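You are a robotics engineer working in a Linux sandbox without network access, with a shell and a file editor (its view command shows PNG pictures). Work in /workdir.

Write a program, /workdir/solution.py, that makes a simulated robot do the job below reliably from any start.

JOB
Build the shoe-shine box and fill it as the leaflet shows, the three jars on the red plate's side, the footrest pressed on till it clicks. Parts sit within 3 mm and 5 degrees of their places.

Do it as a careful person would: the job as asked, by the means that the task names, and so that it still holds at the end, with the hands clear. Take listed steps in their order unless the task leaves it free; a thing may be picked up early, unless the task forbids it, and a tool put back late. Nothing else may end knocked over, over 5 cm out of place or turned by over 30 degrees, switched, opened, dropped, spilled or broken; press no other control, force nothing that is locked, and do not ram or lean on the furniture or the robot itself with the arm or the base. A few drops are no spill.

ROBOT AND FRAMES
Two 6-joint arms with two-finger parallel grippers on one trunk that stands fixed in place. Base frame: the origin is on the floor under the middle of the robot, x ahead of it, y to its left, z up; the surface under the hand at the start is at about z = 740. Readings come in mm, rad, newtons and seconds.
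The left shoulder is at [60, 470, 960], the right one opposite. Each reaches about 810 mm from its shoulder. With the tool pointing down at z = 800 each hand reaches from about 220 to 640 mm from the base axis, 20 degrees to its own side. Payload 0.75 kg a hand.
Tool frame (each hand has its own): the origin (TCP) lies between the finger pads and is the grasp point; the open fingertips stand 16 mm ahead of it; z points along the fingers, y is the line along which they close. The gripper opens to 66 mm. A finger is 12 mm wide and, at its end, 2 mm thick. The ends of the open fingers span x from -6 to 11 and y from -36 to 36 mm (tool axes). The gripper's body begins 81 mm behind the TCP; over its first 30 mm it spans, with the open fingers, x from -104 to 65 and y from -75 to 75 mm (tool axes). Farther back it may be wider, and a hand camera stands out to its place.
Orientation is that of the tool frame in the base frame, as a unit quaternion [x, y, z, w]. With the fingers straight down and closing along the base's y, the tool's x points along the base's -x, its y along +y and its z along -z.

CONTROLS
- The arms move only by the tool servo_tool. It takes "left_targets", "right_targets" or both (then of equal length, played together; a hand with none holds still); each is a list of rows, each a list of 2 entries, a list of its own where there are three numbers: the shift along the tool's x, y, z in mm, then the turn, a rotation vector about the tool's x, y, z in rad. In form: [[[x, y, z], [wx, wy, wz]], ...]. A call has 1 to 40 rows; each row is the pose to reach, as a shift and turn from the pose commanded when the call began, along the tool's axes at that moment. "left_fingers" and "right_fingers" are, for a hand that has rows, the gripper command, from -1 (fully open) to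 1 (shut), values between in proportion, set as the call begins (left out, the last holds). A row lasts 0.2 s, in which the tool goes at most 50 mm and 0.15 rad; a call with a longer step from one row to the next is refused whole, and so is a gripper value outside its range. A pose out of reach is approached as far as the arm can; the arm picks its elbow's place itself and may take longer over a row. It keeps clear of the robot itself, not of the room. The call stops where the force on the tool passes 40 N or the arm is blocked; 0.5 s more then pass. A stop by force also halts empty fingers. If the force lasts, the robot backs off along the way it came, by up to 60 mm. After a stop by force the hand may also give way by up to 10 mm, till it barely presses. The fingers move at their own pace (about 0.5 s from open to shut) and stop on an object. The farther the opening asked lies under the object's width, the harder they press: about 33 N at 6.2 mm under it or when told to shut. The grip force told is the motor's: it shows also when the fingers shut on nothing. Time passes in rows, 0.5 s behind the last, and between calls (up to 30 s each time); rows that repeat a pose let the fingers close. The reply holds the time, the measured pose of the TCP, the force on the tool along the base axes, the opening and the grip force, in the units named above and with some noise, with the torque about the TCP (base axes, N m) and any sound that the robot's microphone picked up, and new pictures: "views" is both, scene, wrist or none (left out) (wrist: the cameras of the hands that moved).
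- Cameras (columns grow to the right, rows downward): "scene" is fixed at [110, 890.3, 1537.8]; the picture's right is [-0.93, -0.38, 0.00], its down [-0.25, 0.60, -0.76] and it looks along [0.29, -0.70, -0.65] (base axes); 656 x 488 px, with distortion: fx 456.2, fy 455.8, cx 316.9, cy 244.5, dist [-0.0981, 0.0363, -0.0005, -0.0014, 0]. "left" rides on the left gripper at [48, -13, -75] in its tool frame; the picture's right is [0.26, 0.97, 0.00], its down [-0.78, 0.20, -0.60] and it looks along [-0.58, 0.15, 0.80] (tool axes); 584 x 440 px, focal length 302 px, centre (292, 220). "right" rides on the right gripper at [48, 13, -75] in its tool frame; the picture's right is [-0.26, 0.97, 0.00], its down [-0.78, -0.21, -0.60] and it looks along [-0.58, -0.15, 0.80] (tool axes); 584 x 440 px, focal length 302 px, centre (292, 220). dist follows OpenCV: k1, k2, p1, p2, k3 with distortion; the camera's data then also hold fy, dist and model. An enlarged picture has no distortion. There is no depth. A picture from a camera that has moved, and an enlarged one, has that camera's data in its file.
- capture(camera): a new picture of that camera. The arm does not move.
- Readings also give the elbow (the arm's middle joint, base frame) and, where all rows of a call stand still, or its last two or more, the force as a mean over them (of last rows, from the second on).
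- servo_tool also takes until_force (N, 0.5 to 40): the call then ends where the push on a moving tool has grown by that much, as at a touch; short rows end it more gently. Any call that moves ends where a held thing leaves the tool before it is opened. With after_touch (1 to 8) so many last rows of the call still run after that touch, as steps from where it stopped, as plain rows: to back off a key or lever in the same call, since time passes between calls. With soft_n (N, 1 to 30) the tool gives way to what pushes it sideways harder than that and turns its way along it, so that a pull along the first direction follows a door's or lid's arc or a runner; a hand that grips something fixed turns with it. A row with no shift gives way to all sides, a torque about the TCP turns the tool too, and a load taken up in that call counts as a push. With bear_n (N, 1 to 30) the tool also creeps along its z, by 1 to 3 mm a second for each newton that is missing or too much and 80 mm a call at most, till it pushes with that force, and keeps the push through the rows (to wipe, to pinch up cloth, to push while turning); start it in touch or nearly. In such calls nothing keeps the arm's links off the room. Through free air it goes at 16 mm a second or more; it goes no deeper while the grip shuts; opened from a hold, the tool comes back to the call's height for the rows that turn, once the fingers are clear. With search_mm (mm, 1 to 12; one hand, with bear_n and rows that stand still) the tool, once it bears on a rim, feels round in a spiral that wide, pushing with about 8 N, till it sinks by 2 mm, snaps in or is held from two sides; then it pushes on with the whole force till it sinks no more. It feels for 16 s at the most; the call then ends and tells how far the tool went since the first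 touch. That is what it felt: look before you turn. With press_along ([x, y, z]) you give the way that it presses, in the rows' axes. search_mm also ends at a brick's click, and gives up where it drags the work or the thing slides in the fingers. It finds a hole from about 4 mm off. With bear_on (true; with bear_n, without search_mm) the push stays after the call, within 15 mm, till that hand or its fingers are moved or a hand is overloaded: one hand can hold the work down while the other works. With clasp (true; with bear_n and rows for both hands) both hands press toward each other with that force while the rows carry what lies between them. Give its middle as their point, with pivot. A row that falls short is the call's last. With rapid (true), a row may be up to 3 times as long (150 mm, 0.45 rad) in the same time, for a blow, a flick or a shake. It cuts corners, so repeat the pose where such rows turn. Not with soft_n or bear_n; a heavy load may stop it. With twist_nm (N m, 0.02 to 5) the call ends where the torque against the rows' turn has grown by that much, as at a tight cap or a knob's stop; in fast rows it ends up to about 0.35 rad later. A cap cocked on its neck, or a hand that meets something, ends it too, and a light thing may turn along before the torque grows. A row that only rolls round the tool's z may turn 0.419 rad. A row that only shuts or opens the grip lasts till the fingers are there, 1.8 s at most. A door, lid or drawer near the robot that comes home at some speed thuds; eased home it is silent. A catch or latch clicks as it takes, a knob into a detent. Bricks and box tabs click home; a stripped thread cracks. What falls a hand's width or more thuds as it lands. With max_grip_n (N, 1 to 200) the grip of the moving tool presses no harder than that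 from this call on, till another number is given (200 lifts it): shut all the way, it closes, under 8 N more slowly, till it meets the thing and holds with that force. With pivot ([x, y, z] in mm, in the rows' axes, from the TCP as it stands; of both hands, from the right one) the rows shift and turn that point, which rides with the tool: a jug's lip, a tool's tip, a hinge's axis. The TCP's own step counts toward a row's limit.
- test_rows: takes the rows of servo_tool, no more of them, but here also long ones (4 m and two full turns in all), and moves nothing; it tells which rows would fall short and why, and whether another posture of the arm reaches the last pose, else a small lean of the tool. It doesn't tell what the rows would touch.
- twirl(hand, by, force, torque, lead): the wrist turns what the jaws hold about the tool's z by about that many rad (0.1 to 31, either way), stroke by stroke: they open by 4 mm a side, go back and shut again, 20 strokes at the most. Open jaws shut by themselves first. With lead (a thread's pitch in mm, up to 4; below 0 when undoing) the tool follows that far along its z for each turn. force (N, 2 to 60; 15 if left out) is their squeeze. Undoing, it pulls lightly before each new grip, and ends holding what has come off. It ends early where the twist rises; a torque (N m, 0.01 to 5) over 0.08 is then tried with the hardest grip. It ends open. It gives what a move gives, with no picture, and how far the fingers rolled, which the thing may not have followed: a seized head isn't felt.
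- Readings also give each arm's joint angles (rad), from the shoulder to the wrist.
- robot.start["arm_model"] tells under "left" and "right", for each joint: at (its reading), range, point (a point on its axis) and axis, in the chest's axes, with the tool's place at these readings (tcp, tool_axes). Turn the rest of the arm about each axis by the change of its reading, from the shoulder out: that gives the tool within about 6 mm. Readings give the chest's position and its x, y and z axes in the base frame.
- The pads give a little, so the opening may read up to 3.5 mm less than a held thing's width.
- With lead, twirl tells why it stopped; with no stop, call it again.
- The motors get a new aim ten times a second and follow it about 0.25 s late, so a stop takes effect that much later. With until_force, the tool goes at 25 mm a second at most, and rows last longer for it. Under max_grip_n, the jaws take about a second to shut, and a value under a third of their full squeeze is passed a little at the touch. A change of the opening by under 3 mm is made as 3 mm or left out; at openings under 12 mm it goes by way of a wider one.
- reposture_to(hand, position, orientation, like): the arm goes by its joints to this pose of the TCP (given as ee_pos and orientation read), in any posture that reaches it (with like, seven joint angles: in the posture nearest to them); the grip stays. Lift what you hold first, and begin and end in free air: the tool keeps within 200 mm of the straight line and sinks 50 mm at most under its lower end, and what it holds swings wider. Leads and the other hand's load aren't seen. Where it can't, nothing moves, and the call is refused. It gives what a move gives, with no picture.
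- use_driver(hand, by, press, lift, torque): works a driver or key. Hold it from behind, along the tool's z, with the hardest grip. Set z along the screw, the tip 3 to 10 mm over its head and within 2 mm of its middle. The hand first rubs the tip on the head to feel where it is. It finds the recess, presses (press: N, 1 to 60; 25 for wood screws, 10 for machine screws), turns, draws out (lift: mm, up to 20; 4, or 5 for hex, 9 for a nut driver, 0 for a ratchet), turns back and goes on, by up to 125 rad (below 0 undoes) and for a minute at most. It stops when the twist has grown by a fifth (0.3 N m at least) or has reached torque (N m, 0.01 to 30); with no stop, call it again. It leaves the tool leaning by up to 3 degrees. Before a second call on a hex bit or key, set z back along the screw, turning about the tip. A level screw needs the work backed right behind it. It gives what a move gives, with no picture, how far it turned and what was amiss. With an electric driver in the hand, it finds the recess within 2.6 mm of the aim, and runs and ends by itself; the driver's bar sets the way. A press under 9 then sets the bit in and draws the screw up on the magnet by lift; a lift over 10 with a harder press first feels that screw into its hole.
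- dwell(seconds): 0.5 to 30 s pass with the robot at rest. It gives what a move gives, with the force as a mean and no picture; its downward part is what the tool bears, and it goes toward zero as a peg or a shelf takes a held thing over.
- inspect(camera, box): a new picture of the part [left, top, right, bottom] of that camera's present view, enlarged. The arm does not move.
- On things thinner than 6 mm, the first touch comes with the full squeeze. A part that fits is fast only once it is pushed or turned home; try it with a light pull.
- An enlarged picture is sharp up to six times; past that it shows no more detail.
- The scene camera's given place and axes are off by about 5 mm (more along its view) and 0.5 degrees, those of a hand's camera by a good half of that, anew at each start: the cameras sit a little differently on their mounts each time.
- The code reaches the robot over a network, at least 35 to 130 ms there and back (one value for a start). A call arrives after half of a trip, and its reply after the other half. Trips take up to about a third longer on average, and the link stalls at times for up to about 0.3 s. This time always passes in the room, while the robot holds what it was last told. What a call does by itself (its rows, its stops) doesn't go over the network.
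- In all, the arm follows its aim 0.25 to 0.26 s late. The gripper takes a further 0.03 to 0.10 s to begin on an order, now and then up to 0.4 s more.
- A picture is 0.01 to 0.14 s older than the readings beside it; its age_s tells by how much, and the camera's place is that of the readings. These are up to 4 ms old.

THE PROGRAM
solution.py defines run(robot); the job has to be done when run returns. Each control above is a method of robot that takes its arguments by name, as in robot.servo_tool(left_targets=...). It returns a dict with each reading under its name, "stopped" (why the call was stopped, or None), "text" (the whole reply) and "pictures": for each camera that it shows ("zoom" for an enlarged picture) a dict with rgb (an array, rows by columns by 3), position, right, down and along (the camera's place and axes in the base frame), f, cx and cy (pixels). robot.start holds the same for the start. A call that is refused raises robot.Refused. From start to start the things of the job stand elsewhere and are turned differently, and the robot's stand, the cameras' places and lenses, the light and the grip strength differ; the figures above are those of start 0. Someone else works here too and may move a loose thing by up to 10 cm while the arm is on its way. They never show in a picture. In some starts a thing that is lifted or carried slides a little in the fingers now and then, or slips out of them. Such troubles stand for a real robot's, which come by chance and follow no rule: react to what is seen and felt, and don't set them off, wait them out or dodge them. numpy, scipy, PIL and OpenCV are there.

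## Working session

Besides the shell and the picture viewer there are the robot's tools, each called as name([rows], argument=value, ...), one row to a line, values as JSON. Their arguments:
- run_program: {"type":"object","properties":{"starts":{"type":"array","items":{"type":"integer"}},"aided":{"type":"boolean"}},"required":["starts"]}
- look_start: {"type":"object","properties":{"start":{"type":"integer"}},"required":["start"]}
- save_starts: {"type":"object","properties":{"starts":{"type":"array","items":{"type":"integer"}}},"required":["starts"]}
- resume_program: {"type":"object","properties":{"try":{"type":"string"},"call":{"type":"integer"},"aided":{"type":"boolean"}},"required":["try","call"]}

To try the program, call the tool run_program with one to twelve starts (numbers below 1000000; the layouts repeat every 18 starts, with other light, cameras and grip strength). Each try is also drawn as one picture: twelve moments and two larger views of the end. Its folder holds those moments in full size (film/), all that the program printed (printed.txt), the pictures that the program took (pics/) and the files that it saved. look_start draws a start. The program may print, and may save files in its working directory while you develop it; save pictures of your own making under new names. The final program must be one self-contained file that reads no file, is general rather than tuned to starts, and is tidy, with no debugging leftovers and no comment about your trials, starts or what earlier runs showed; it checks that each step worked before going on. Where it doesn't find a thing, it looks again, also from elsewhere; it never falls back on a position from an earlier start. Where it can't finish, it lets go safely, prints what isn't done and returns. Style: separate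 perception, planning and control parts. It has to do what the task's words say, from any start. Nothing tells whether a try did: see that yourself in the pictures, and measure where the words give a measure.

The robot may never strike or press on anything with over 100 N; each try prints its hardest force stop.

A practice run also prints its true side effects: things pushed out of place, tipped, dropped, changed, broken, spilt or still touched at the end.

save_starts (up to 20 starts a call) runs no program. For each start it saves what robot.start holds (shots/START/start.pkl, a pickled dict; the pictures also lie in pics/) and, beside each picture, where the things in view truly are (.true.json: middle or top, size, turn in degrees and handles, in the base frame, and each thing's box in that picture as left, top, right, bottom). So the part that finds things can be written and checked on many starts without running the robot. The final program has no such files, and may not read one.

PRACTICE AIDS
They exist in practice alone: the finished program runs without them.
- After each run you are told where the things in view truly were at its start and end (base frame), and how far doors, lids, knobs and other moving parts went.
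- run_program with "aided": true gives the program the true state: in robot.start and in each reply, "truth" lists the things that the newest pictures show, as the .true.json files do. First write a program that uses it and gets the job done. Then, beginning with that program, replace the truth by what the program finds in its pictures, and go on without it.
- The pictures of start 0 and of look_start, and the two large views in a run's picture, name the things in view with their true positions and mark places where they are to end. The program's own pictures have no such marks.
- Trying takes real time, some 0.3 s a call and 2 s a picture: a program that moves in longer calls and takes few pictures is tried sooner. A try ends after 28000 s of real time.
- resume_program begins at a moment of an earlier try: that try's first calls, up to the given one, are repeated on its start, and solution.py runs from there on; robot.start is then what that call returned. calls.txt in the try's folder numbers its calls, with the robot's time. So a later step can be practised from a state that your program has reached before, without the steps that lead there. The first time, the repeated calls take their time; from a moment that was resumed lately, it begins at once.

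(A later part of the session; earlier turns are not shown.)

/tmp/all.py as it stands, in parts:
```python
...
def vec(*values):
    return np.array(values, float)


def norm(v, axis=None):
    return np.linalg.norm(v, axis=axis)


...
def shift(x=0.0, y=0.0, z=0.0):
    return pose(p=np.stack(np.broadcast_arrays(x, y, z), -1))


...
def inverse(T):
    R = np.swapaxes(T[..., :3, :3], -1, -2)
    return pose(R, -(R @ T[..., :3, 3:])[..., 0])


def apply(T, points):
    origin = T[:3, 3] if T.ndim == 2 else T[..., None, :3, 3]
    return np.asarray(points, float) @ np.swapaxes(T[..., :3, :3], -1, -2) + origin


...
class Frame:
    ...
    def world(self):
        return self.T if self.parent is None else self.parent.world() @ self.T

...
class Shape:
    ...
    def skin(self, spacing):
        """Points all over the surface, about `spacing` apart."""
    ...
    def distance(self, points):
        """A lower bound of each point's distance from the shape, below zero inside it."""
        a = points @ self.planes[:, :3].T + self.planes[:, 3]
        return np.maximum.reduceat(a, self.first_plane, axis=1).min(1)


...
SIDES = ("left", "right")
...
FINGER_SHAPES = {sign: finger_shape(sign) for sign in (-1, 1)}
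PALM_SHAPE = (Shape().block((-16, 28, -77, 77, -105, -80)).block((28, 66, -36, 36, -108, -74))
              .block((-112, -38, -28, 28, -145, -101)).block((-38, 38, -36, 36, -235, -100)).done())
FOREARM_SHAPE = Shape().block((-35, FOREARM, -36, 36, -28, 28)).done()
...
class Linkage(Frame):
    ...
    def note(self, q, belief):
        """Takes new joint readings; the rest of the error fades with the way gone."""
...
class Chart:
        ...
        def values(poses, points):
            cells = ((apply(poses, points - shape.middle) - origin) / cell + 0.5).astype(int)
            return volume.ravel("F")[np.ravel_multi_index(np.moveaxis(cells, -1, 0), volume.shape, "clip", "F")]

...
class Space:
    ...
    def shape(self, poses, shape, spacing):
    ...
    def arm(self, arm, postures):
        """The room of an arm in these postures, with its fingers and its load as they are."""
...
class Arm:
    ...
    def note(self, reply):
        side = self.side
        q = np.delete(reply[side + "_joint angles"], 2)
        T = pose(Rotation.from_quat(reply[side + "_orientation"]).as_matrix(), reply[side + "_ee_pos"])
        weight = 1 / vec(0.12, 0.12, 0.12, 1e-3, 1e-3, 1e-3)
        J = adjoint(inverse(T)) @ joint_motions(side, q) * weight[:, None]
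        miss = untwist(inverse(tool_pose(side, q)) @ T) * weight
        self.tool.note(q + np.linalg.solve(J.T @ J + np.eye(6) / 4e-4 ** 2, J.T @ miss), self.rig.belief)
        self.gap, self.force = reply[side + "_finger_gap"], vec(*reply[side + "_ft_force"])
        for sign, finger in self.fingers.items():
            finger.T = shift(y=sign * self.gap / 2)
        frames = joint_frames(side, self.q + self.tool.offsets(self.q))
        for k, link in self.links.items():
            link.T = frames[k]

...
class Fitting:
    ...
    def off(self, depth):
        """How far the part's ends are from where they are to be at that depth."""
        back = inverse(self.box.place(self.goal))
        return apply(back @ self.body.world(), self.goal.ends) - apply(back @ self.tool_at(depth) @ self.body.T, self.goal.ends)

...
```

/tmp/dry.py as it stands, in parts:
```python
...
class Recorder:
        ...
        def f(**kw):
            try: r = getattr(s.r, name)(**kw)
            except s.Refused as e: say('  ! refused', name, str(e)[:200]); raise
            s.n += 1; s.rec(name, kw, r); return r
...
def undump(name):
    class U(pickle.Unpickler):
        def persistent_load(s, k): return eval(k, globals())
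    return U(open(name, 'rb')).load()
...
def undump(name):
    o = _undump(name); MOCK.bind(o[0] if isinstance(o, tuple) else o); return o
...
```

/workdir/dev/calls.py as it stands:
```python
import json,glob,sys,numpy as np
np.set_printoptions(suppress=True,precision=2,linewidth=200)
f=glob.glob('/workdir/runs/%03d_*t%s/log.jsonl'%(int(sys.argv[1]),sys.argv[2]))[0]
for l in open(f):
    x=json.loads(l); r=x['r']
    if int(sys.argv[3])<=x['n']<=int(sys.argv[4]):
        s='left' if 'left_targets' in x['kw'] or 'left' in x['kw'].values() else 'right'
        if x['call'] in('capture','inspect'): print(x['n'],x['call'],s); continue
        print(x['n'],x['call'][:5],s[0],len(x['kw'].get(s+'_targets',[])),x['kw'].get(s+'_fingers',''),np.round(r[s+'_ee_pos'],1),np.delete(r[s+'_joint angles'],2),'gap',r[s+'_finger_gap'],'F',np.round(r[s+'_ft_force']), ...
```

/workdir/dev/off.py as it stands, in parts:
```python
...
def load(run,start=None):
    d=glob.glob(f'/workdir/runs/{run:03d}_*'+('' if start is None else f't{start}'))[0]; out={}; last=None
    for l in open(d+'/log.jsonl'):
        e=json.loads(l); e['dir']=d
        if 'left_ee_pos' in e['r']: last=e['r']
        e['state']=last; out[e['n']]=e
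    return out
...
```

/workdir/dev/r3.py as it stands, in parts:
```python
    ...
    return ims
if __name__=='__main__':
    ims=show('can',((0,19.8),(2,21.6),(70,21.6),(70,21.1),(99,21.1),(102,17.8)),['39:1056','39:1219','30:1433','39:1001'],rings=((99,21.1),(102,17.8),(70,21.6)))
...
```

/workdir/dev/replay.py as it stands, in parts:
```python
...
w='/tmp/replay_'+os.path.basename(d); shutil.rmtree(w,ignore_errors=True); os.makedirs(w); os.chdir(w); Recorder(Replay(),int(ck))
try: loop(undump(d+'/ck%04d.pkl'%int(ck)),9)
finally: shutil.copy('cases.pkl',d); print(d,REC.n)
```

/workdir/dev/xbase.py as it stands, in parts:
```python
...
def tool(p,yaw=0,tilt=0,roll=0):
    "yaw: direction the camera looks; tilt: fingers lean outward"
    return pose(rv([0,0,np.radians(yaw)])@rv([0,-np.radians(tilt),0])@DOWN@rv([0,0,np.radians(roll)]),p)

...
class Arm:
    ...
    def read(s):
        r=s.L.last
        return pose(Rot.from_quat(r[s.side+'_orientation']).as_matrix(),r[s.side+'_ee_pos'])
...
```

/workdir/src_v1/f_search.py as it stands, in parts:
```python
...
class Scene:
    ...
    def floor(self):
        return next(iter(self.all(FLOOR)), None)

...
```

```bash
cd /workdir; cat > dev/q2.py <<'E'
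exec(open('/workdir/dev/off.py').read())
rows=[]
for run,st in [(30,32),(30,40),(30,29),(29,30),(29,39)]:
    L=[e for e in load(run,st).values() if 'left_ee_pos' in e['r']]
    for a,b in zip(L,L[1:]):
        for s in SIDES:
            if s+'_targets' in a['kw'] and np.abs(a['kw'][s+'_targets'][-1]).max()>0.15 and b['call']=='servo_tool' and (s+'_targets' not in b['kw'] or np.abs(b['kw'][s+'_targets']).max()<0.11):
                q=np.delete(a['r'][s+'_joint angles'],2); d=norm(vec(*a['r'][s+'_ee_pos'])-b['r'][s+'_ee_pos'])
                rows.append((q[2],q[1],d,s+'_fingers' in b['kw'],st,a['n']))
R=np.array(rows)
for lo,hi in [(0,.4),(.4,.5),(.5,.6),(.6,.7),(.7,.8),(.8,1),(1,1.3),(1.3,3)]:
  for g in (0,1):
    k=(R[:,0]>=lo)&(R[:,0]<hi)&(R[:,3]==g)
    if k.any(): print(lo,hi,'grip' if g else 'other',k.sum(),np.quantile(R[k,2],[.5,.75,.9,1]).round(1))
print(R[(R[:,2]>3)&(R[:,0]<.8)].round(2))
print(pickle.load(open('/workdir/shots/0/start.pkl','rb'))['arm_model']['left'].keys())
E
python3 dev/q2.py 2>&1 | tail -44
```

```text
0.4 0.5 other 13 [1.1 1.4 2.9 3.7]
0.4 0.5 grip 1 [14.6 14.6 14.6 14.6]
0.5 0.6 other 27 [0.8 1.3 3.  4.7]
0.5 0.6 grip 9 [1.  2.  4.4 4.9]
0.6 0.7 other 35 [0.7 1.4 2.7 3.8]
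0.6 0.7 grip 15 [1.  1.7 2.4 4.5]
0.7 0.8 other 62 [0.8 1.3 1.7 3.4]
0.7 0.8 grip 29 [1.1 1.9 2.8 6.1]
0.8 1 other 103 [0.7 1.2 2.  3.5]
0.8 1 grip 63 [0.6 1.2 1.9 4.2]
1 1.3 other 173 [1.1 2.2 3.2 7.8]
1 1.3 grip 98 [0.6 1.1 1.7 6.2]
1.3 3 other 497 [0.9 1.3 2.1 4.8]
1.3 3 grip 180 [0.5 1.1 1.5 3.7]
[[   0.68    0.92    3.8     0.     32.    958.  ]
 [   0.44    1.2    14.63    1.     32.    969.  ]
 [   0.77    0.98    6.11    1.     40.   1068.  ]
 [   0.48    0.79    3.02    0.     40.   1088.  ]
 [   0.7     0.86    3.28    0.     30.   1075.  ]
 [   0.58    0.82    3.11    0.     30.   1305.  ]
 [   0.63    0.8     3.13    0.     30.   1530.  ]
 [   0.52    0.88    4.92    1.     30.   1688.  ]
 [   0.57    0.94    4.71    0.     39.    320.  ]
 [   0.79    1.04    4.05    1.     39.    369.  ]
 [   0.71    0.98    3.4     0.     39.    435.  ]
 [   0.59    1.16    4.26    1.     39.    922.  ]
 [   0.5     0.97    3.72    0.     39.   1214.  ]
 [   0.69    0.97    4.54    1.     39.   1341.  ]
 [   0.58    0.92    3.63    0.     39.   1345.  ]]
dict_keys(['at', 'range', 'point', 'axis', 'slides', 'tcp', 'tool_axes'])
```

```bash
cd /workdir; python3 dev/calls.py 30 40 836 863 | cut -c1-150; grep -E "^\[8(3[6-9]|[45][0-9]|6[0-3])\] brown" runs/030_start40/see.txt | cut -c1-170; echo; grep -E "^\[(98[0-9]|99[0-9]|100[0-9]|101[0-2])\] brush" runs/030_start40/see.txt | cut -c1-170
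```

```text
836 capture right
837 servo r 3 1.0 [ 520.9 -249.7  806.8] [ 0.54  0.84  1.12 -0.25  1.34 -0.75] gap 45.4 F [8. 6. 9.]  
838 servo r 8  [ 521.  -248.8  846.1] [ 0.54  0.79  1.09 -0.24  1.43 -0.77] gap 45.4 F [-2. -1. -5.]  
839 capture right
840 servo r 20  [423.9  -4.3 886.8] [ 0.96  0.74  1.05 -0.19  1.1  -2.62] gap 45.4 F [ -7. -11.  -2.]  
841 capture right
842 servo l 3 -1.0 [ 327.7  449.9 1030.5] [ 0.07 -0.29  1.98  0.    1.46  0.07] gap 65.9 F [ 5. -1.  2.]  
843 servo l 12  [ 429.5  109.5 1011.8] [ 0.78  0.48  1.04 -0.01  1.5   0.26] gap 65.9 F [-8.  9. -5.]  
844 inspect left
845 servo l 7  [389.7 181.4 951.8] [ 0.7  -0.    2.09  0.12  0.42 -0.17] gap 65.9 F [ 7. -6. -0.]  
846 inspect left
847 servo r 15  [426.7  -4.9 828. ] [ 0.96  0.83  1.08 -0.21  1.   -2.61] gap 45.4 F [2. 3. 7.]  
848 inspect left
849 servo r 5  [427.5  -2.6 827.7] [ 0.96  0.83  1.08 -0.2   0.98 -2.61] gap 45.4 F [ 4.  4. 12.]  
850 servo r 5  [427.5  -2.5 827.6] [ 0.96  0.83  1.09 -0.2   0.98 -2.61] gap 45.4 F [ 4.  5. 13.]  
851 servo r 3  [427.5  -2.5 827.6] [ 0.96  0.83  1.09 -0.21  0.98 -2.61] gap 45.4 F [ 6.  8. 13.]  
852 servo r 4  [427.3  -2.6 827.6] [ 0.96  0.83  1.09 -0.2   0.98 -2.61] gap 45.4 F [1. 1. 8.]  
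853 servo r 4  [426.8  -2.  827.6] [ 0.96  0.83  1.09 -0.2   0.98 -2.62] gap 45.4 F [-4. -7.  4.]  
854 servo r 4  [426.5  -1.9 827.6] [ 0.96  0.83  1.09 -0.21  0.98 -2.61] gap 45.4 F [1. 1. 8.]  
855 servo r 4  [426.5  -2.1 827.6] [ 0.96  0.83  1.09 -0.2   0.98 -2.61] gap 45.4 F [ 6.  8. 11.]  
856 servo r 5  [426.5  -2.1 827.5] [ 0.96  0.83  1.09 -0.2   0.98 -2.61] gap 45.4 F [-4. -4.  9.]  
857 servo r 3  [426.6  -2.  827.5] [ 0.96  0.83  1.09 -0.2   0.98 -2.61] gap 45.4 F [-6. -6.  8.]  
858 servo r 4  [426.7  -2.1 827.6] [ 0.96  0.83  1.09 -0.2   0.98 -2.61] gap 45.4 F [-6. -6.  5.]  
859 servo r 3 -0.8 [426.6  -4.3 821.8] [ 0.96  0.84  1.08 -0.2   0.99 -2.62] gap 59.4 F [-0. -0.  2.]  
860 servo r 8  [416.1 -10.8 864.7] [ 0.97  0.74  1.11 -0.2   1.06 -2.62] gap 59.4 F [ 6. 10. -3.]  
861 inspect left
862 servo l 6  [398.4  94.4 895.6] [ 0.72  0.33  1.84  0.66  0.51 -1.07] gap 65.9 F [-7.  5.  2.]  
863 inspect left
[836] brown jar OK 0.93 n 37 s 1.2 [-0.1  0.3  0.2] [0. 0. 0.] sd [0.3 0.3 0.5] [0.1 0.1 7.3]
[839] brown jar OK 0.89 n 45 s 0.8 [-0.1 -1.  -0.1] [0.1 0.1 0.3] sd [1.9 2.3 0.8] [1.6 1.5 7.7]
[841] brown jar OK 0.90 n 39 s 1.2 [-0.3  0.4 -0. ] [ 0.4  0.2 -0.1] sd [0.5 0.4 0.5] [0.4 0.5 7.7]
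[844] brown jar MOVED 0.34/0.57 n 40 s 1.8 [ 0.2 -0.2  7.2] [ 0.3 -0.  -0. ] sd [0.4 0.3 0.5] [0.3 0.3 7.7]
[846] brown jar OK 0.48/0.50 n 38 s 1.1 [-0.  -0.  -0.4] [-0.1  0.6 -0.3] sd [0.7 0.2 1. ] [0.4 0.7 7.9]
[848] brown jar OK 0.40/0.39 n 31 s 0.5 [ 0.  -0.3 -0.1] [-0.2 -0.2  0.1] sd [0.7 2.1 0.5] [2.4 0.9 7.9]
[861] brown jar OK 0.51/0.51 n 66 s 0.3 [ 0.1 -0.1  0. ] [0. 0. 0.] sd [0.7 0.6 0.2] [0.1 0.1 7.8]
[863] brown jar OK 0.41/0.42 n 66 s 1.5 [ 0.3  0.2 -0.1] [-0. -0.  0.] sd [0.4 0.2 0.2] [0.1 0.1 7.8]

[981] brush OK 0.76 n 81 s 1.1 [-0.3 -0.3  0.1] [-0.2  0.1 -0. ] sd [0.5 0.5 0.5] [0.4 0.4 7.2]
[984] brush OK 0.61/0.59 n 97 s 0.8 [-0.1 -0.1  0.2] [-0.2  0.2 -0. ] sd [0.4 0.4 0.3] [0.3 0.3 7.2]
[988] brush OK 0.59/0.58/0.59 n 100 s 0.7 [ 0.1 -0.1  0.3] [-0.1 -0.4  0.1] sd [2.  3.  0.7] [2.1 1.5 7.5]
[990] brush OK 0.69 n 101 s 0.9 [-0.1  0.1  0.1] [ 0.1  0.1 -0. ] sd [0.4 0.2 0.2] [0.2 0.5 7.5]
[993] brush OK 0.80 n 51 s 2.8 [-0.6  0.3  0.1] [ 0.3  0.7 -0.1] sd [0.3 0.2 0.3] [0.2 0.4 7.5]
[995] brush MOVED 0.70/0.77 n 61 s 0.7 [-0.   0.3  0.4] [ 0.7  0.5 -0.1] sd [0.2 0.2 0.3] [0.1 0.2 7.5]
[997] brush OK 0.76 n 54 s 1.3 [ 0.4 -0.2  0.5] [ 0.  0. -0.] sd [2.6 0.9 1. ] [0.7 2.4 7.6]
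[1010] brush MOVED 0.19/0.40 n 44 s 2.6 [-6.4 -0.4  0. ] [-0.2  0.2 -0. ] sd [0.6 0.6 0.2] [0.1 0.1 7.6]
[1012] brush MOVED 0.25/0.77 n 45 s 1.2 [-1.5  3.1  0. ] [ 0.1 -0.   0. ] sd [0.2 0.2 0.3] [0.1 0.1 7.6]
```

```bash
cd /workdir; cat src/c_parts.py | sed -n 1,173p; cat dev/show.py
```

```text
# ======================================================================================
# The kit
# ======================================================================================

TABLE_Z = 740.0
RACK_PITCH, RACK_BASE = 40.0, 6.0
WALL = 46.0
POST_X, POST_Y, DIVIDER_X = 125.0, 78.0, 40.0
ITEM_X, ITEM_Y = 80.0, 39.0
QUARTERS = np.arange(4) * np.pi / 2
HALVES = np.arange(2) * np.pi


def square(x, y, half, z0, z1):
    return x - half, x + half, y - half, y + half, z0, z1


def floor_shape():
    holes = [square(x, y, 7.4, -12, 0) for x in (-POST_X, POST_X) for y in (-POST_Y, POST_Y)]
    return Shape().carved([(-145, 145, -98, 98, -17, 0)], holes).done()


def post_shape():
    shape = Shape().carved([square(0, 0, 14, 0, 46), square(0, 0, 6.9, -12, 0)],
                           [(8, 14, -5.6, 5.6, 0, 46), (-5.6, 5.6, 8, 14, 0, 46)])
    return shape.lathe([(46, 4.5), (56.5, 4.5), (58, 3)]).done()


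def panel_shape(half, grooves, width):
    return Shape().carved([(-half, half, -5, 5, 0, WALL)],
                          [(x - width / 2, x + width / 2, 1, 5, 0, WALL) for x in grooves]).done()


def divider_shape():
    return Shape().carved([(-76.5, 76.5, -3, 3, 0, WALL)], [(-5.6, 5.6, -3, 3, 22, WALL)]).done()


def handle_shape():
    slots = [(x - 3.6, x + 3.6, -5, 5, 0, 23.2) for x in (-DIVIDER_X, DIVIDER_X)]
    return Shape().carved([(-123.5, 123.5, -5, 5, 0, WALL), (-80, 80, -5, 5, 0, 125), (-30, 30, -5, 5, 0, 135)],
                          slots + [(-42, 42, -5, 5, 74, 102)]).done()


def rail_shape():
    shape = Shape().carved([(-95, 95, -14, 14, 0, 12)])
    return shape.ring(12, -5.2, -POST_Y).ring(12, -5.2, POST_Y).done()


def round_shape(*profile):
    return Shape().lathe(profile).done()


def footrest_shape():
    half = np.array([(-100, 12), (-96, 19.5), (-88, 22.5), (-60, 22), (-18.5, 19.3), (20, 24.5), (50, 28),
                     (74, 25.5), (92, 19), (101, 11), (104.5, 3)])
    rim = np.r_[half * (1, -1), half[::-1]]
    shape = Shape().outline(rim, 21)
    for part in (rim[rim[:, 0] <= -18.5], rim[rim[:, 0] >= -18.5]):
        shape.solid([(x, y, z) for x, y in part for z in (11, 21)])
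    for x in (-80, -66, -52, 30, 44, 58, 72):
        shape.outline(vec((-3, -19), (-3, 19), (3, 19), (3, -19)) + (x, 0), 21.7)
    return shape.carved([(-60, 60, -18, 18, 0, 11)], [(-30.6, 30.6, -5.6, 5.6, 0, 10)]).done()


def holder_shape():
    holes = [square(x, 0, 8, 3, 16) for x in (-90, -30, 30, 90)]
    return Shape().carved([(-108.3, 108.3, -22, 22, 0, 16)], holes).done()


def leaflet_shape():
    sheet = np.array([(0, -215, 2), (0, 215, 2), (147, 215, 257), (147, -215, 257)])
    shape = Shape().solid(np.r_[sheet, sheet + (4, 0, -2)])
    for a, b in zip(sheet, np.roll(sheet, 1, axis=0)):
        shape.line(a, b, (a + b) / 2 - sheet.mean(0))
    return shape.done()


class Kind:
    """What the things of one name have in common.

    `same` lists the turns about z that leave such a thing as it is (None: it is round), and `alike`
    those that change only a detail. `band` is the range of heights over which it has its colour.
    `falls` are the rolls, in degrees, at which it can come to lie. `chance` is the share of its
    edges that may seem to fit a picture where it is not.
    """

    def __init__(self, name, shape, colour, same=(0.0,), alike=(0.0,), band=(-99, 999), falls=(90,), chance=0.35):
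        self.name, self.shape, self.colour, self.band, self.falls = name, shape, colour, band, falls
        self.round = same is None
        self.same = np.arange(24) * np.pi / 12 if self.round else np.array(same)
        self.alike = np.array(alike)
        self.roughness, self.chance = (0.3, 0.19) if self.round else (0.12, chance)

    def details(self):
        """The edge points by which the look-alike turns differ."""
        points, tree = self.shape.points, KDTree(self.shape.points)
        return KDTree(points[tree.query(points @ rot_z(self.alike).swapaxes(1, 2))[0].max(0) > 1.5])


JAR_SHAPE = round_shape((0, 20.6), (2.1, 22.6), (47.1, 22.6), (47.1, 23.5), (60.5, 23.5), (62, 21.9))
BOTTLE_SHAPE = round_shape((0, 20.2), (2.2, 21.7), (73.2, 21.7), (84.5, 11.8), (100.6, 11.8), (102, 10.4))
BRUSH_SHAPE = Shape().lathe([(0, 20.5), (19, 20.5)]).lathe(
    [(19, 22.5), (28.6, 22.5), (32, 19), (32, 9), (54.4, 9), (60.5, 14.9), (72.8, 14.9), (80, 8.1)]).done()
CAN_SHAPE = round_shape((0, 19.8), (2, 21.7), (71, 21.7), (74, 21.1), (98.6, 21.1), (102, 17.8))
FLOOR = Kind("box floor", floor_shape(), "tan", alike=HALVES, chance=0.28)
POST = Kind("corner post", post_shape(), "walnut", alike=QUARTERS, band=(-99, 46.5), chance=0.3)
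LONG_PANEL = Kind("long panel", panel_shape(116.5, (-DIVIDER_X, DIVIDER_X), 7.2), "green", alike=HALVES)
SHORT_PANEL = Kind("short panel", panel_shape(69.5, (0,), 11.2), "green", alike=HALVES)
DIVIDER = Kind("divider", divider_shape(), "tan", same=HALVES, falls=(90, 180))
HANDLE = Kind("handle board", handle_shape(), "tan", same=HALVES)
RAIL = Kind("rail", rail_shape(), "walnut", same=HALVES)
BLACK_JAR = Kind("black jar", JAR_SHAPE, "black", None, band=(7, 999), falls=(89, 180))
BROWN_JAR = Kind("brown jar", JAR_SHAPE, "brown", None, band=(7, 999), falls=(89, 180))
WHITE_JAR = Kind("white jar", JAR_SHAPE, "white", None, band=(7, 999), falls=(89, 180))
BOTTLE = Kind("bottle", BOTTLE_SHAPE, "blue", None, band=(9, 999))
BRUSH = Kind("brush", BRUSH_SHAPE, "tan", None, falls=(85, 100))
CAN = Kind("can", CAN_SHAPE, "red", None, band=(9, 999))
FOOTREST = Kind("footrest", footrest_shape(), "walnut", alike=HALVES, band=(11.5, 21.3), falls=(50, 90, 180))
HOLDER = Kind("post holder", holder_shape(), "tan", same=HALVES, falls=())
LEAFLET = Kind("leaflet", leaflet_shape(), "white")
RACK = Kind("rack", Shape().block((-75, 75, -26, 26, -RACK_BASE, 20)).done(), "tan")
BOARDS = (LONG_PANEL, SHORT_PANEL, DIVIDER, HANDLE)
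REVERSIBLE = (LONG_PANEL, SHORT_PANEL, RAIL)
KIT = {LONG_PANEL: 2, SHORT_PANEL: 2, HANDLE: 1, DIVIDER: 2, LEAFLET: 1, HOLDER: 1, FOOTREST: 1, RAIL: 2,
       BOTTLE: 1, CAN: 1, BRUSH: 1, BROWN_JAR: 1, BLACK_JAR: 1, POST: 4, WHITE_JAR: 1}
NEEDED = {kind: number for kind, number in KIT.items() if kind not in (LEAFLET, HOLDER)}
FINGER = {sign: Kind("finger", shape, "black") for sign, shape in FINGER_SHAPES.items()}
PALM = Kind("palm", PALM_SHAPE, "black")
LOWER_LINK = Kind("forearm", FOREARM_SHAPE, "black")
UPPER_LINK = Kind("upper arm", UPPER_ARM_SHAPE, "black")


class Body(Frame):
    """A thing of some kind at some pose. One that is built in has a `seat` in its parent's frame,
    and the covariance `play` round it. `misses` counts the latest pictures that failed to show it."""

    seat = play = None
    turn_evidence, misses = 0.0, 0

    def __init__(self, kind, T=None, parent=None):
        super().__init__(T, parent)
        self.kind, self.shape = kind, kind.shape

    def home(self):
        """The pose round which it is to be looked for."""
        return self.world() if self.seat is None else self.parent.world() @ self.seat

    def slack(self):
        """The covariance of a move from there that it may have made since it was last seen."""
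        if self.seat is not None:
            return self.play
        if self.kind is FLOOR:
            return leeway(5, 5, 0.1, 0.05, 0.05, 2)
        if self.parent is None:
            return level_doubt(self.T, 6, 0.5, 0.5, 6)
        if isinstance(self.parent, Body):
            return leeway(3, 3, 0.2, 0.15, 0.15, 0) if self.kind.round else wobble(self, 4)
        return swivel(self, 3) + leeway(4, 0.7, 4, 1.5, 0, 1.5, at=inverse(self.T))


def wobble(body, size):
    """The covariance of a move that takes a body's corners about `size` mm from their places."""
    x, y, z = np.maximum(-body.shape.low, body.shape.high)
    angles = size / np.maximum(np.hypot((y, x, x), (z, z, y)), 40) / RAD
    return leeway(0.7 * size, 0.7 * size, 0.5 * size, *angles)


def swivel(held, times=1.0):
    """The covariance of the move that a light knock gives a thing between the fingertips."""
    return times ** 2 * leeway(0.3, 0.06, 0.3, 0.13, 2.5, 0.13, at=inverse(held.T) @ shift(2.5, 0, 11))
# show.py scale cols RUN:START:n[r][@x,y,w]...   (pictures with the fitted edges) -> dev/v/a.png ; later args may give n only
import sys,glob,pickle,cv2,numpy as np
k,cols=float(sys.argv[1]),int(sys.argv[2]); ims=[]
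for a in sys.argv[3:]:
    if ':' in a:
        run,start,a=a.split(':'); d=glob.glob(f'/workdir/runs/{int(run):03d}_*t{start}')+glob.glob(f'/workdir/runs/{int(run):03d}_*t{start}_*'); d=d[0]; E=[]
        try:
            f=open(d+'/edges.pkl','rb')
            while 1: E.append(pickle.load(f))
        except (EOFError,FileNotFoundError): pass
    a,_,only=a.partition('='); a,_,box=a.partition('@'); n=int(a.rstrip('r'))
    while not glob.glob(f'{d}/p{n:04d}_*.png'): n-=1
    f=glob.glob(f'{d}/p{n:04d}_*.png')[0]; im=cv2.imread(f); o=np.zeros(2); mine=[e for e in E if e[0]==n and only in e[1]]
    if only and mine and not box:
        p=mine[-1][3][:,:2]; c=(p.min(0)+p.max(0))/2; box='%d,%d,%d'%(*c,max(np.ptp(p,axis=0)*[1.3,1.75])+20)
    if box:
        x,y,w=map(int,box.split(',')); h=w*440//584; o=np.array([x-w//2,y-h//2]); im=cv2.warpAffine(im,np.float32([[1,0,-o[0]],[0,1,-o[1]]]),(w,h))
    s=k*584/im.shape[1]; im=(255*(cv2.resize(im,None,fx=s,fy=s,interpolation=cv2.INTER_AREA if s<1 else cv2.INTER_CUBIC)/255.)**.65).astype(np.uint8)
    for m,name,ok,e,fit in mine if not a.endswith('r') else []:
        for (u,v,tx,ty),w in zip(e,fit):
            p,q=[tuple((((np.array([u,v])-o+g*1.5/s*np.array([tx,ty])+.5)*s-.5)*16).round().astype(int)) for g in(-1,1)]
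            cv2.line(im,p,q,((0,255,255) if ok else (255,255,0)) if w>.3 else (255,0,255),1,cv2.LINE_8,4)
    cv2.putText(im,d.split('start')[-1]+' '+f.split('/')[-1][1:-4],(3,14),0,.5,(255,255,255)); ims.append(im)
h=max(i.shape[0] for i in ims); w=max(i.shape[1] for i in ims); W=np.zeros((h*((len(ims)+cols-1)//cols),w*cols,3),np.uint8)
for j,i in enumerate(ims): W[h*(j//cols):h*(j//cols)+i.shape[0],w*(j%cols):w*(j%cols)+i.shape[1]]=i
cv2.imwrite('/workdir/dev/v/a.png',W)
```

```bash
cd /workdir; python3 dev/calls.py 30 40 994 1012 | cut -c1-150; python3 dev/show.py 0.75 3 30:40:841=brown 844=brown 846=brown 995=brush 997=brush 1010=brush
```

```text
994 servo r 5  [ 408.8  -44.3 1032.1] [0.8  0.45 1.08 0.26 1.28 2.29] gap 65.9 F [-1. -0. -5.]  
995 inspect right
996 servo l 13  [522.4   8.7 841.6] [ 0.58  1.04  0.81  0.88  1.06 -1.33] gap 28.1 F [ 4. -2.  2.]  
997 inspect right
998 servo l 3  [522.7   8.7 839.6] [ 0.58  1.04  0.81  0.89  1.06 -1.34] gap 28.4 F [ 3. -2.  5.]  
999 servo l 4  [523.    8.4 839.6] [ 0.58  1.04  0.81  0.89  1.06 -1.34] gap 28.4 F [4. 1. 7.]  
1000 servo l 5  [524.6   8.1 839.8] [ 0.58  1.05  0.81  0.88  1.05 -1.33] gap 28.4 F [-4.  7.  7.]  
1001 servo l 4  [522.6   7.4 839.3] [ 0.58  1.05  0.81  0.9   1.06 -1.33] gap 28.4 F [ 7. -3.  8.]  
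1002 servo l 4  [522.5   7.8 838.8] [ 0.58  1.05  0.81  0.89  1.06 -1.33] gap 28.4 F [ 3.  1. 10.]  
1003 servo l 3  [522.7   7.8 838.8] [ 0.58  1.05  0.81  0.89  1.06 -1.33] gap 28.4 F [ 2.  1. 10.]  
1004 servo l 3  [522.9   7.8 838.8] [ 0.58  1.05  0.82  0.9   1.05 -1.33] gap 28.4 F [13. -4. 11.]  
1005 servo l 4  [524.4   8.1 839.7] [ 0.58  1.05  0.81  0.88  1.05 -1.33] gap 28.4 F [-13.  11.   5.]  
1006 servo l 4  [522.8   7.4 839.5] [ 0.58  1.05  0.81  0.89  1.05 -1.33] gap 28.4 F [10. -4. 11.]  
1007 servo l 4  [522.9   7.5 839.4] [ 0.58  1.05  0.82  0.9   1.05 -1.33] gap 28.4 F [13. -5. 12.]  
1008 servo l 3 -0.285 [523.7   7.7 839.3] [ 0.58  1.05  0.82  0.9   1.05 -1.33] gap 42.4 F [12. -4. 12.]  
1009 servo l 9  [529.2  41.4 865.9] [ 0.52  0.94  0.93  0.9   1.09 -1.38] gap 42.4 F [15. -9. -2.]  
1010 inspect right
1011 servo r 27  [447.2 -43.7 947. ] [ 0.75  0.71  0.9   0.25  1.36 -1.16] gap 65.9 F [-13. -10.  -4.]  
1012 inspect right
```

View /workdir/dev/v/a.png

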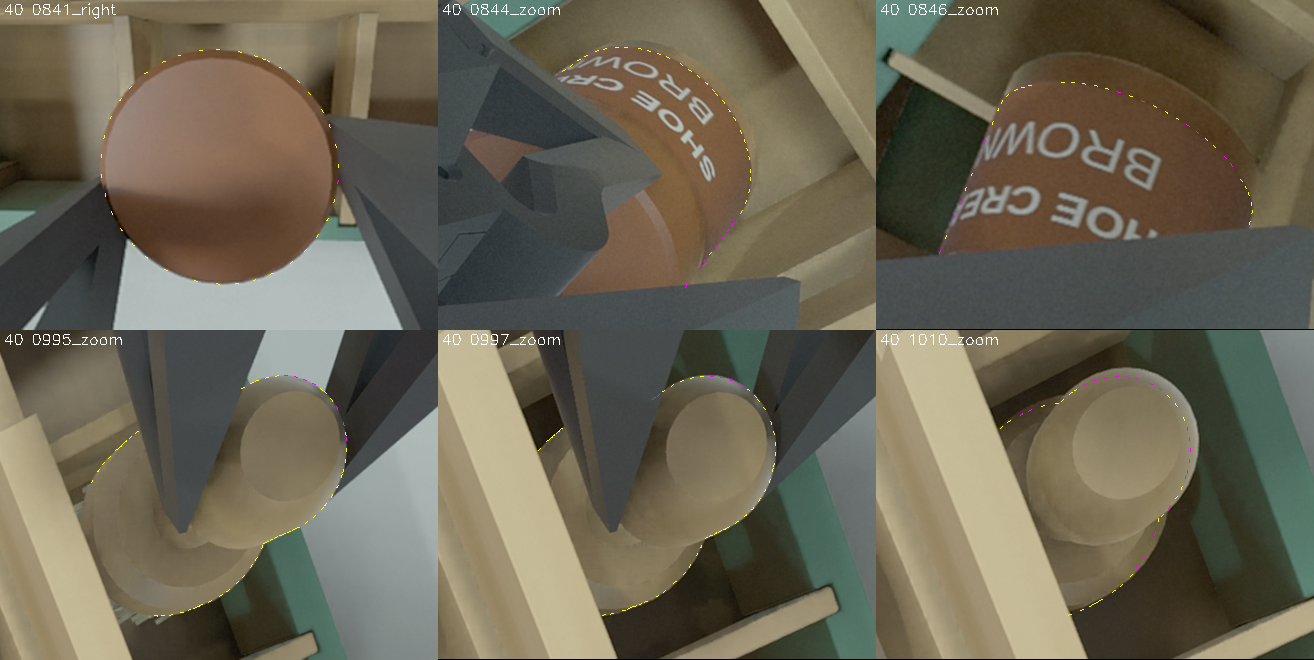

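```bash
cd /workdir; cat > dev/q3.py <<'E'
exec(open('/workdir/dev/off.py').read())
def ck(run,st,n):
    d=glob.glob(f'/workdir/runs/{run:03d}_start{st}')[0]
    return undump(d+'/ck%04d.pkl'%min(int(f[2:6]) for f in os.listdir(d) if f.startswith('ck') and int(f[2:6])>=n))
def report(run,st,n,side):
    L=load(run,st); M=ck(run,st,n); arm=M.arms[SIDES.index(side)]; r=L[n]['state']; arm.note(r); T=arm.tool.T
    F=inverse(M.scene.floor.world())
    print(st,n,'tool in floor',(F@T)[:3,3],'z axis',(F@T)[:3,2],'y',(F@T)[:3,1],'q',arm.q,'F',r[side+'_ft_force'])
    parts=[('f-',T@shift(y=-arm.gap/2),FINGER_SHAPES[-1]),('f+',T@shift(y=arm.gap/2),FINGER_SHAPES[1]),('palm',T,PALM_SHAPE),('fore',arm.links[2].T,FOREARM_SHAPE)]
    for name,P,S in parts:
        pts=S.skin(2 if name[0]=='f' and name!='fore' else 4)
        for b in M.scene.things:
            d=b.shape.distance(apply(inverse(b.world())@P,pts)); k=d.argmin()
            if d[k]<10 and not b.kind.round: print('  ',name,b.kind.name,'%.1f'%d[k],'at',pts[k].round(0),'floor',apply(F@P,pts[k]).round(0))
if __name__=='__main__':
    report(30,40,1007,'left'); report(30,32,956,'left'); report(30,29,839,'left')
E
python3 dev/q3.py
```

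```text
40 1007 tool in floor [-1.18 49.29 77.49] z axis [ 0.69 -0.27 -0.67] y [ 0.24  0.96 -0.14] q [ 0.58  1.05  0.82  0.9   1.05 -1.33] F [13.0, -4.9, 11.9]
   palm handle board 4.5 at [ 18. -66. -80.] floor [-84.   9. 128.]
32 956 tool in floor [-10.71  40.13  81.96] z axis [ 0.14  0.14 -0.98] y [-0.99 -0.   -0.14] q [0.72 1.   0.67 0.06 1.25 0.81] F [17.3, -13.4, -0.5]
   f- handle board 1.2 at [ 27.  -9. -56.] floor [  5.   6. 136.]
   f+ handle board 1.4 at [ 26.  27. -55.] floor [-59.   7. 126.]
29 839 tool in floor [ 0.32 41.27 75.19] z axis [-0.  0. -1.] y [-1. -0.  0.] q [ 0.63  1.05  0.6  -0.05  1.5   0.57] F [0.9, -1.3, 2.6]
   f- handle board 8.1 at [ 28.  -7. -60.] floor [ 21.  13. 135.]
   f+ handle board 8.1 at [ 28.   7. -60.] floor [-21.  13. 135.]
```

```bash
cd /workdir; sed -n 150,346p src/e_vision.py; grep -n "def lathe" -A32 src/a_geometry.py; grep -n "def ring" -A14 src/a_geometry.py
```

```text
    for body in bodies:
        T = body.world()
        middle = apply(T, body.shape.middle) - eye
        along = np.clip(rays @ middle / (rays * rays).sum(1), 0, 1)
        near = np.flatnonzero(norm(along[:, None] * rays - middle, 1) < body.shape.radius)
        if len(near):
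            yield body, inverse(T), near


def hidden(points, eye, blockers):
    """Which points have one of the blockers between them and the eye."""
    result = np.zeros(len(points), bool)
    for body, back, near in rays_near(points, eye, blockers):
        near = near[~result[near]]
        result[near] = body.shape.crossing(apply(back, points[near]), apply(back, eye)) > 1.5
    return result


class Edges:
    """Samples along the edges of a body that a picture should show, and how they would shift
    in it with a move of the body's `carrier`."""

    def __init__(self, picture, body, blockers, carrier):
        self.picture, self.kind = picture, body.kind
        T, camera = body.world(), picture.camera.world()
        eye = apply(inverse(T), camera[:3, 3])
        points, tangents, outward, edge = body.shape.contour(eye)
        pixels, depth = picture.project(apply(T, points))
        along = (picture.project(apply(T, points + 0.1 * tangents))[0] - pixels) * 10
        length = norm(along, 1)
        length *= picture.holds(pixels) & (depth > 15) & (length > 0.25 * picture.focal / depth)
        density = 1.2 / np.sqrt(np.bincount(edge, length)[edge] + 10)
        k = np.flatnonzero(np.diff(np.floor(np.cumsum(length * density) + 0.5), prepend=0))
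        k = k[body.shape.crossing(points[k] + 0.05 * outward[k], eye) < 0.3]
        if body.kind.round:
            k = k[body.shape.crossing(points[k] + 0.3 * outward[k], 2 * points[k] - eye) < 0.3]
        k = k[picture.shows(apply(T, points[k]), blockers, body)]

        self.points, self.pixels, self.edge, self.scale = points[k], pixels[k], edge[k], picture.focal / depth[k]
        self.along = unit(along[k])
        across = self.along[:, ::-1] * (-1, 1)
        ray = (self.pixels - picture.centre) / picture.focal
        slope = np.c_[across, -(across * ray).sum(1)] * self.scale[:, None] @ camera[:3, :3].T @ T[:3, :3]
        sign = np.where((slope * outward[k]).sum(1, keepdims=True) < 0, -1, 1)
        self.across = sign * across
        self.J = sign * np.c_[slope, np.cross(self.points, slope)] @ adjoint(inverse(T) @ carrier.world())
        self.bias = 0.2 ** 2 + ((body.kind.roughness + 0.13 * (carrier is not body)) * self.scale) ** 2

    def __len__(self):
        return len(self.edge)

    def promise(self):
        """The information about the body's pose that these edges would give."""
        weight = 1 / (np.bincount(self.edge)[self.edge] * self.bias + 0.5 ** 2)
        return self.J.T @ (self.J * weight[:, None])

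    def crowded(self):
        """Which samples have another edge so close beside them that the two blur into one."""
        apart = self.pixels[:, None] - self.pixels
        return ((np.abs((apart * self.across).sum(2)) < 2.5) & (np.abs((apart * self.along).sum(2)) < 10)
                & (np.abs(self.across @ self.across.T) > 0.95) & (self.edge[:, None] != self.edge)).any(1)

    def steps(self, reach, shifts=0.0):
        """Offsets across each sample, every half pixel, and how clear a step of colour lies there."""
        pad = 6
        offsets = np.arange(-2 * reach - pad - 1, 2 * reach + pad + 2) / 2
        line = self.pixels[:, None] + np.add.outer(shifts, offsets)[..., None] * self.across[:, None]
        rgb = sum(self.picture.sample(line + t * self.along[:, None]) for t in (-1.5, 0, 1.5)) / 3
        slope = norm(rgb[:, 2:] - rgb[:, :-2], 2)
        before, peak, after = (slope[:, pad + k:slope.shape[1] - pad + k] for k in (-1, 0, 1))
        rise = peak - 0.6 * np.minimum(slope[:, :-2 * pad], slope[:, 2 * pad:])
        inside = rgb[:, pad - 3:-pad - 5]
        faint = self.picture.grain + 0.012 * inside.mean(2)
        clear = ramp(rise / faint, 0.7, 2.5) * (0.7 + 0.3 * ramp(rise / faint, 2.5, 10))
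        clear *= (peak > before) & (peak >= after)
        coloured = (self.points[:, 2:] > self.kind.band[0]) & (self.points[:, 2:] < self.kind.band[1])
        share = colour_share(self.kind.colour, self.picture.tint(inside), shaded=True)
        clear *= 0.3 + 0.7 * np.sqrt(np.where(coloured, share, 0.55))
        summit = 0.25 * (before - after) / np.minimum(before - 2 * peak + after, -1e-6)
        return offsets[pad + 1:-pad - 1] + summit, clear

    def nearest(self, reach, shifts):
        """The offset of the likeliest step near each shifted sample, and its weight."""
        offsets, clear = self.steps(reach, shifts)
        best = (clear * np.exp(-0.5 * (offsets / (0.5 * reach)) ** 2)).argmax(1)
        rows = np.arange(len(self))
        return offsets[rows, best].clip(-reach, reach), clear[rows, best]


def consensus(J, clear, reach, rng):
    """The unit-normal errors x at which most samples, shifted by J x pixels, meet a step."""
    x = rng.normal(size=(1500, J.shape[1])) * 1.2
    x[0] = 0
    rows = np.arange(len(J)) * (clear.shape[1] + 2)
    worth = min(1.0, 60 / len(J))
    shape = np.linalg.inv(np.linalg.cholesky(J.T @ J / len(J) + np.eye(J.shape[1]) * reach ** 2 / 200))
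    for width in np.geomspace(max(reach / 7, 1.0), 0.7, 5):
        radius = int(4 * width)
        padded = np.pad(clear, ((0, 0), (radius, radius)))
        score = np.max([padded[:, k:k + clear.shape[1]] * np.exp(-0.5 * ((k - radius) / (2 * width)) ** 2)
                        for k in range(2 * radius + 1)], axis=0)
        score = np.pad(score, ((0, 0), (1, 1))).ravel().astype(np.float32)
        columns = (2 * (x @ J.T + reach) + 1.5).clip(0, clear.shape[1] + 1).astype(int)
        order = np.argsort(0.5 * (x * x).sum(1) - worth * score[rows + columns].sum(1))
        best = x[order[:40]]
        x = np.repeat(best, 20, axis=0) + rng.normal(size=(800, J.shape[1])) @ shape * (0.5 * width)
        x[:40] = best
    return best[0]


class Match:
    """The pose at which the edges of a body, and of what rides on it, fit a picture best."""

    def __init__(self, body, picture, doubt, things, start=None):
        self.body, self.picture, self.things = body, picture, things
        self.start = self.T = body.world() if start is None else start
        self.information, self.pull = np.zeros((6, 6)), np.zeros(6)
        self.support, self.count, self.strain = 0.0, 0, 0.0
        values, vectors = np.linalg.eigh(doubt)
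        self.root = vectors * np.sqrt(values.clip(1e-12, None))
        self.x, self.edges, self.traced = np.zeros(6), [], None
        for reach in self._search():
            self._refine(reach)

    @property
    def good(self):
        """Whether more of the edges fit than would by chance."""
        return self.count >= 12 and self.strain < 6 and self.support > self.body.kind.chance + self.count ** -0.5

    def detail_evidence(self):
        """How much the picture speaks for the details that tell the body from its look-alike turns."""
        if not self.support:
            return 0.0
        telling = self.body.kind.details.query(self._gather(lambda edges: edges.points))[0] < 0.01
        return (self.fits[telling] - 0.35).sum()

    def _trace(self):
        """Finds the edges anew if the body has moved much; gives how far it has moved since."""
        if self.traced is not None:
            moved = untwist(inverse(self.traced) @ self.T)
            if norm(moved[:3]) + norm(moved[3:]) * self.body.shape.radius < 1.5:
                return moved
        kept, self.traced = self.body.T, self.T
        self.body.put(self.T)
        members = [self.body] + [b for b in self.things if b.parent is self.body]
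        found = [Edges(self.picture, b, self.things, self.body) for b in members if self.picture.touches(b)]
        self.body.T = kept
        self.edges = [edges for edges in found if len(edges)]
        self.count = sum(map(len, self.edges))
        return np.zeros(6)

    def _gather(self, what):
        return np.concatenate([what(edges) for edges in self.edges])

    def _move(self, x):
        self.x, self.strain = x, float(norm(x))
        self.T = self.start @ twist(self.root @ x)

    def _search(self):
        self._trace()
        if self.count < 6:
            return ()
        J = self._gather(lambda edges: edges.J) @ self.root
        reach = int(min(3 * np.percentile(norm(J, 1), 90) + 2, 70))
        if reach <= 3:
            return 3, 2
        some = slice(None, None, 1 + self.count // 220)
        clear = self._gather(lambda edges: edges.steps(reach)[1])
        self._move(consensus(J[some], clear[some], reach, np.random.default_rng(0)))
        return (5, 3, 2) if reach > 12 else (3, 2)

    def _refine(self, reach):
        moved = self._trace()
        if not self.count:
            self.support = 0.0
            return
        J, scale = self._gather(lambda edges: edges.J), self._gather(lambda edges: edges.scale)
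        reach = int(reach * max(1, np.median(scale) / 3))
        offsets, clear = self._gather(lambda edges: np.c_[edges.nearest(reach, edges.J @ moved)]).T
        noise = self._gather(lambda edges: 0.35 + 0.6 * edges.crowded)
        labels = np.concatenate([edges.edge + 10000 * n for n, edges in enumerate(self.edges)])
        member = (labels == np.unique(labels)[:, None]).astype(float)
        bias = member @ self._gather(lambda edges: edges.bias) / member.sum(1)
        A, step = np.c_[J, offsets], np.zeros(6)
        for width in np.geomspace(reach, 1.0, 4):
            misfit = (offsets - J @ self.root @ step) / np.maximum(width, 2 * np.sqrt(bias @ member))
            weight = clear / (1 + misfit ** 2) ** 2 / noise ** 2
            sums = (member * weight) @ A
            normal = A.T @ (A * weight[:, None]) - sums.T @ (sums / (member @ weight + 1 / bias)[:, None])
            step = np.linalg.solve(self.root.T @ normal[:6, :6] @ self.root + np.eye(6),
                                   self.root.T @ normal[:6, 6] - self.x)
        self.fits = clear * np.exp(-0.5 * misfit ** 2)
        self.support = float(self.fits.mean())
        self.information = normal[:6, :6]
        self.pull = normal[:6, 6] - self.information @ self.root @ step
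        self._move(self.x + step)
207:    def lathe(self, profile):
208-        """A body that is round about z, from (z, radius) pairs that run from its foot to its top."""
209-        a = np.linspace(0, 2 * np.pi, 16, endpoint=False)
210-        for (z0, r0), (z1, r1) in zip(profile[:-1], profile[1:]):
211-            if z1 > z0:
212-                self.solid([(r * np.cos(t), r * np.sin(t), z) for z, r in ((z0, r0), (z1, r1)) for t in a])
213-        self.profile = np.array([(profile[0][0], 0), *profile, (profile[-1][0], 0)], float)
214-        return self
215-
216-    def carved(self, add, cut=()):
217-        """A body of the boxes `add` less the boxes `cut`, each (x0, x1, y0, y1, z0, z1)."""
218-        boxes = np.array(list(add) + list(cut), float)
219-        grid = [np.unique(boxes[:, 2 * k:2 * k + 2]) for k in range(3)]
220-        full = np.zeros([len(g) - 1 for g in grid], bool)
221-        for n, box in enumerate(boxes):
222-            full[tuple(slice(*np.searchsorted(grid[k], box[2 * k:2 * k + 2])) for k in range(3))] = n < len(add)
223-        self._carved_edges(grid, np.pad(full, 1))
224-        self._carved_solids(grid, full)
225-        return self
226-
227-    def _carved_edges(self, grid, full):
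228-        signs = np.array([[-1, -1], [-1, 1], [1, -1], [1, 1]])
229-        for k in range(3):
230-            u, v = [axis for axis in range(3) if axis != k]
231-            cells = full.transpose(u, v, k)
232-            for i, j in itertools.product(range(len(grid[u])), range(len(grid[v]))):
233-                around = [tuple(c) for c in cells[i:i + 2, j:j + 2, 1:-1].reshape(4, -1).T]
234-                start = 0
235-                for filled, run in itertools.groupby(around):
236-                    end = start + len(list(run))
237-                    if sum(filled) == 1:
238-                        a, b, outward = np.zeros((3, 3))
239-                        a[[u, v, k]] = grid[u][i], grid[v][j], grid[k][start]
183:    def ring(self, z, radius, x=0.0, y=0.0, facing=1.0):
184-        """A level circle; a radius below zero makes it the rim of a hole."""
185-        a = np.linspace(0, 2 * np.pi, max(24, int(6 * abs(radius))), endpoint=False)
186-        radial = np.c_[np.cos(a), np.sin(a), 0 * a]
187-        self._add_edge(vec(x, y, z) + radius * radial, np.cross(UP, radial), unit(radial + facing * UP))
188-        return self
189-
190-    def outline(self, corners, z, facing=1.0):
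191-        """Edges along a level polygon, whose corners run anticlockwise round the material."""
192-        for a, b in zip(corners, np.roll(corners, -1, axis=0)):
193-            self.line((*a, z), (*b, z), unit((b[1] - a[1], a[0] - b[0], 0)) + facing * UP)
194-        return self
195-
196-    def solid(self, corners):
197-        corners = np.array(corners, float)
```

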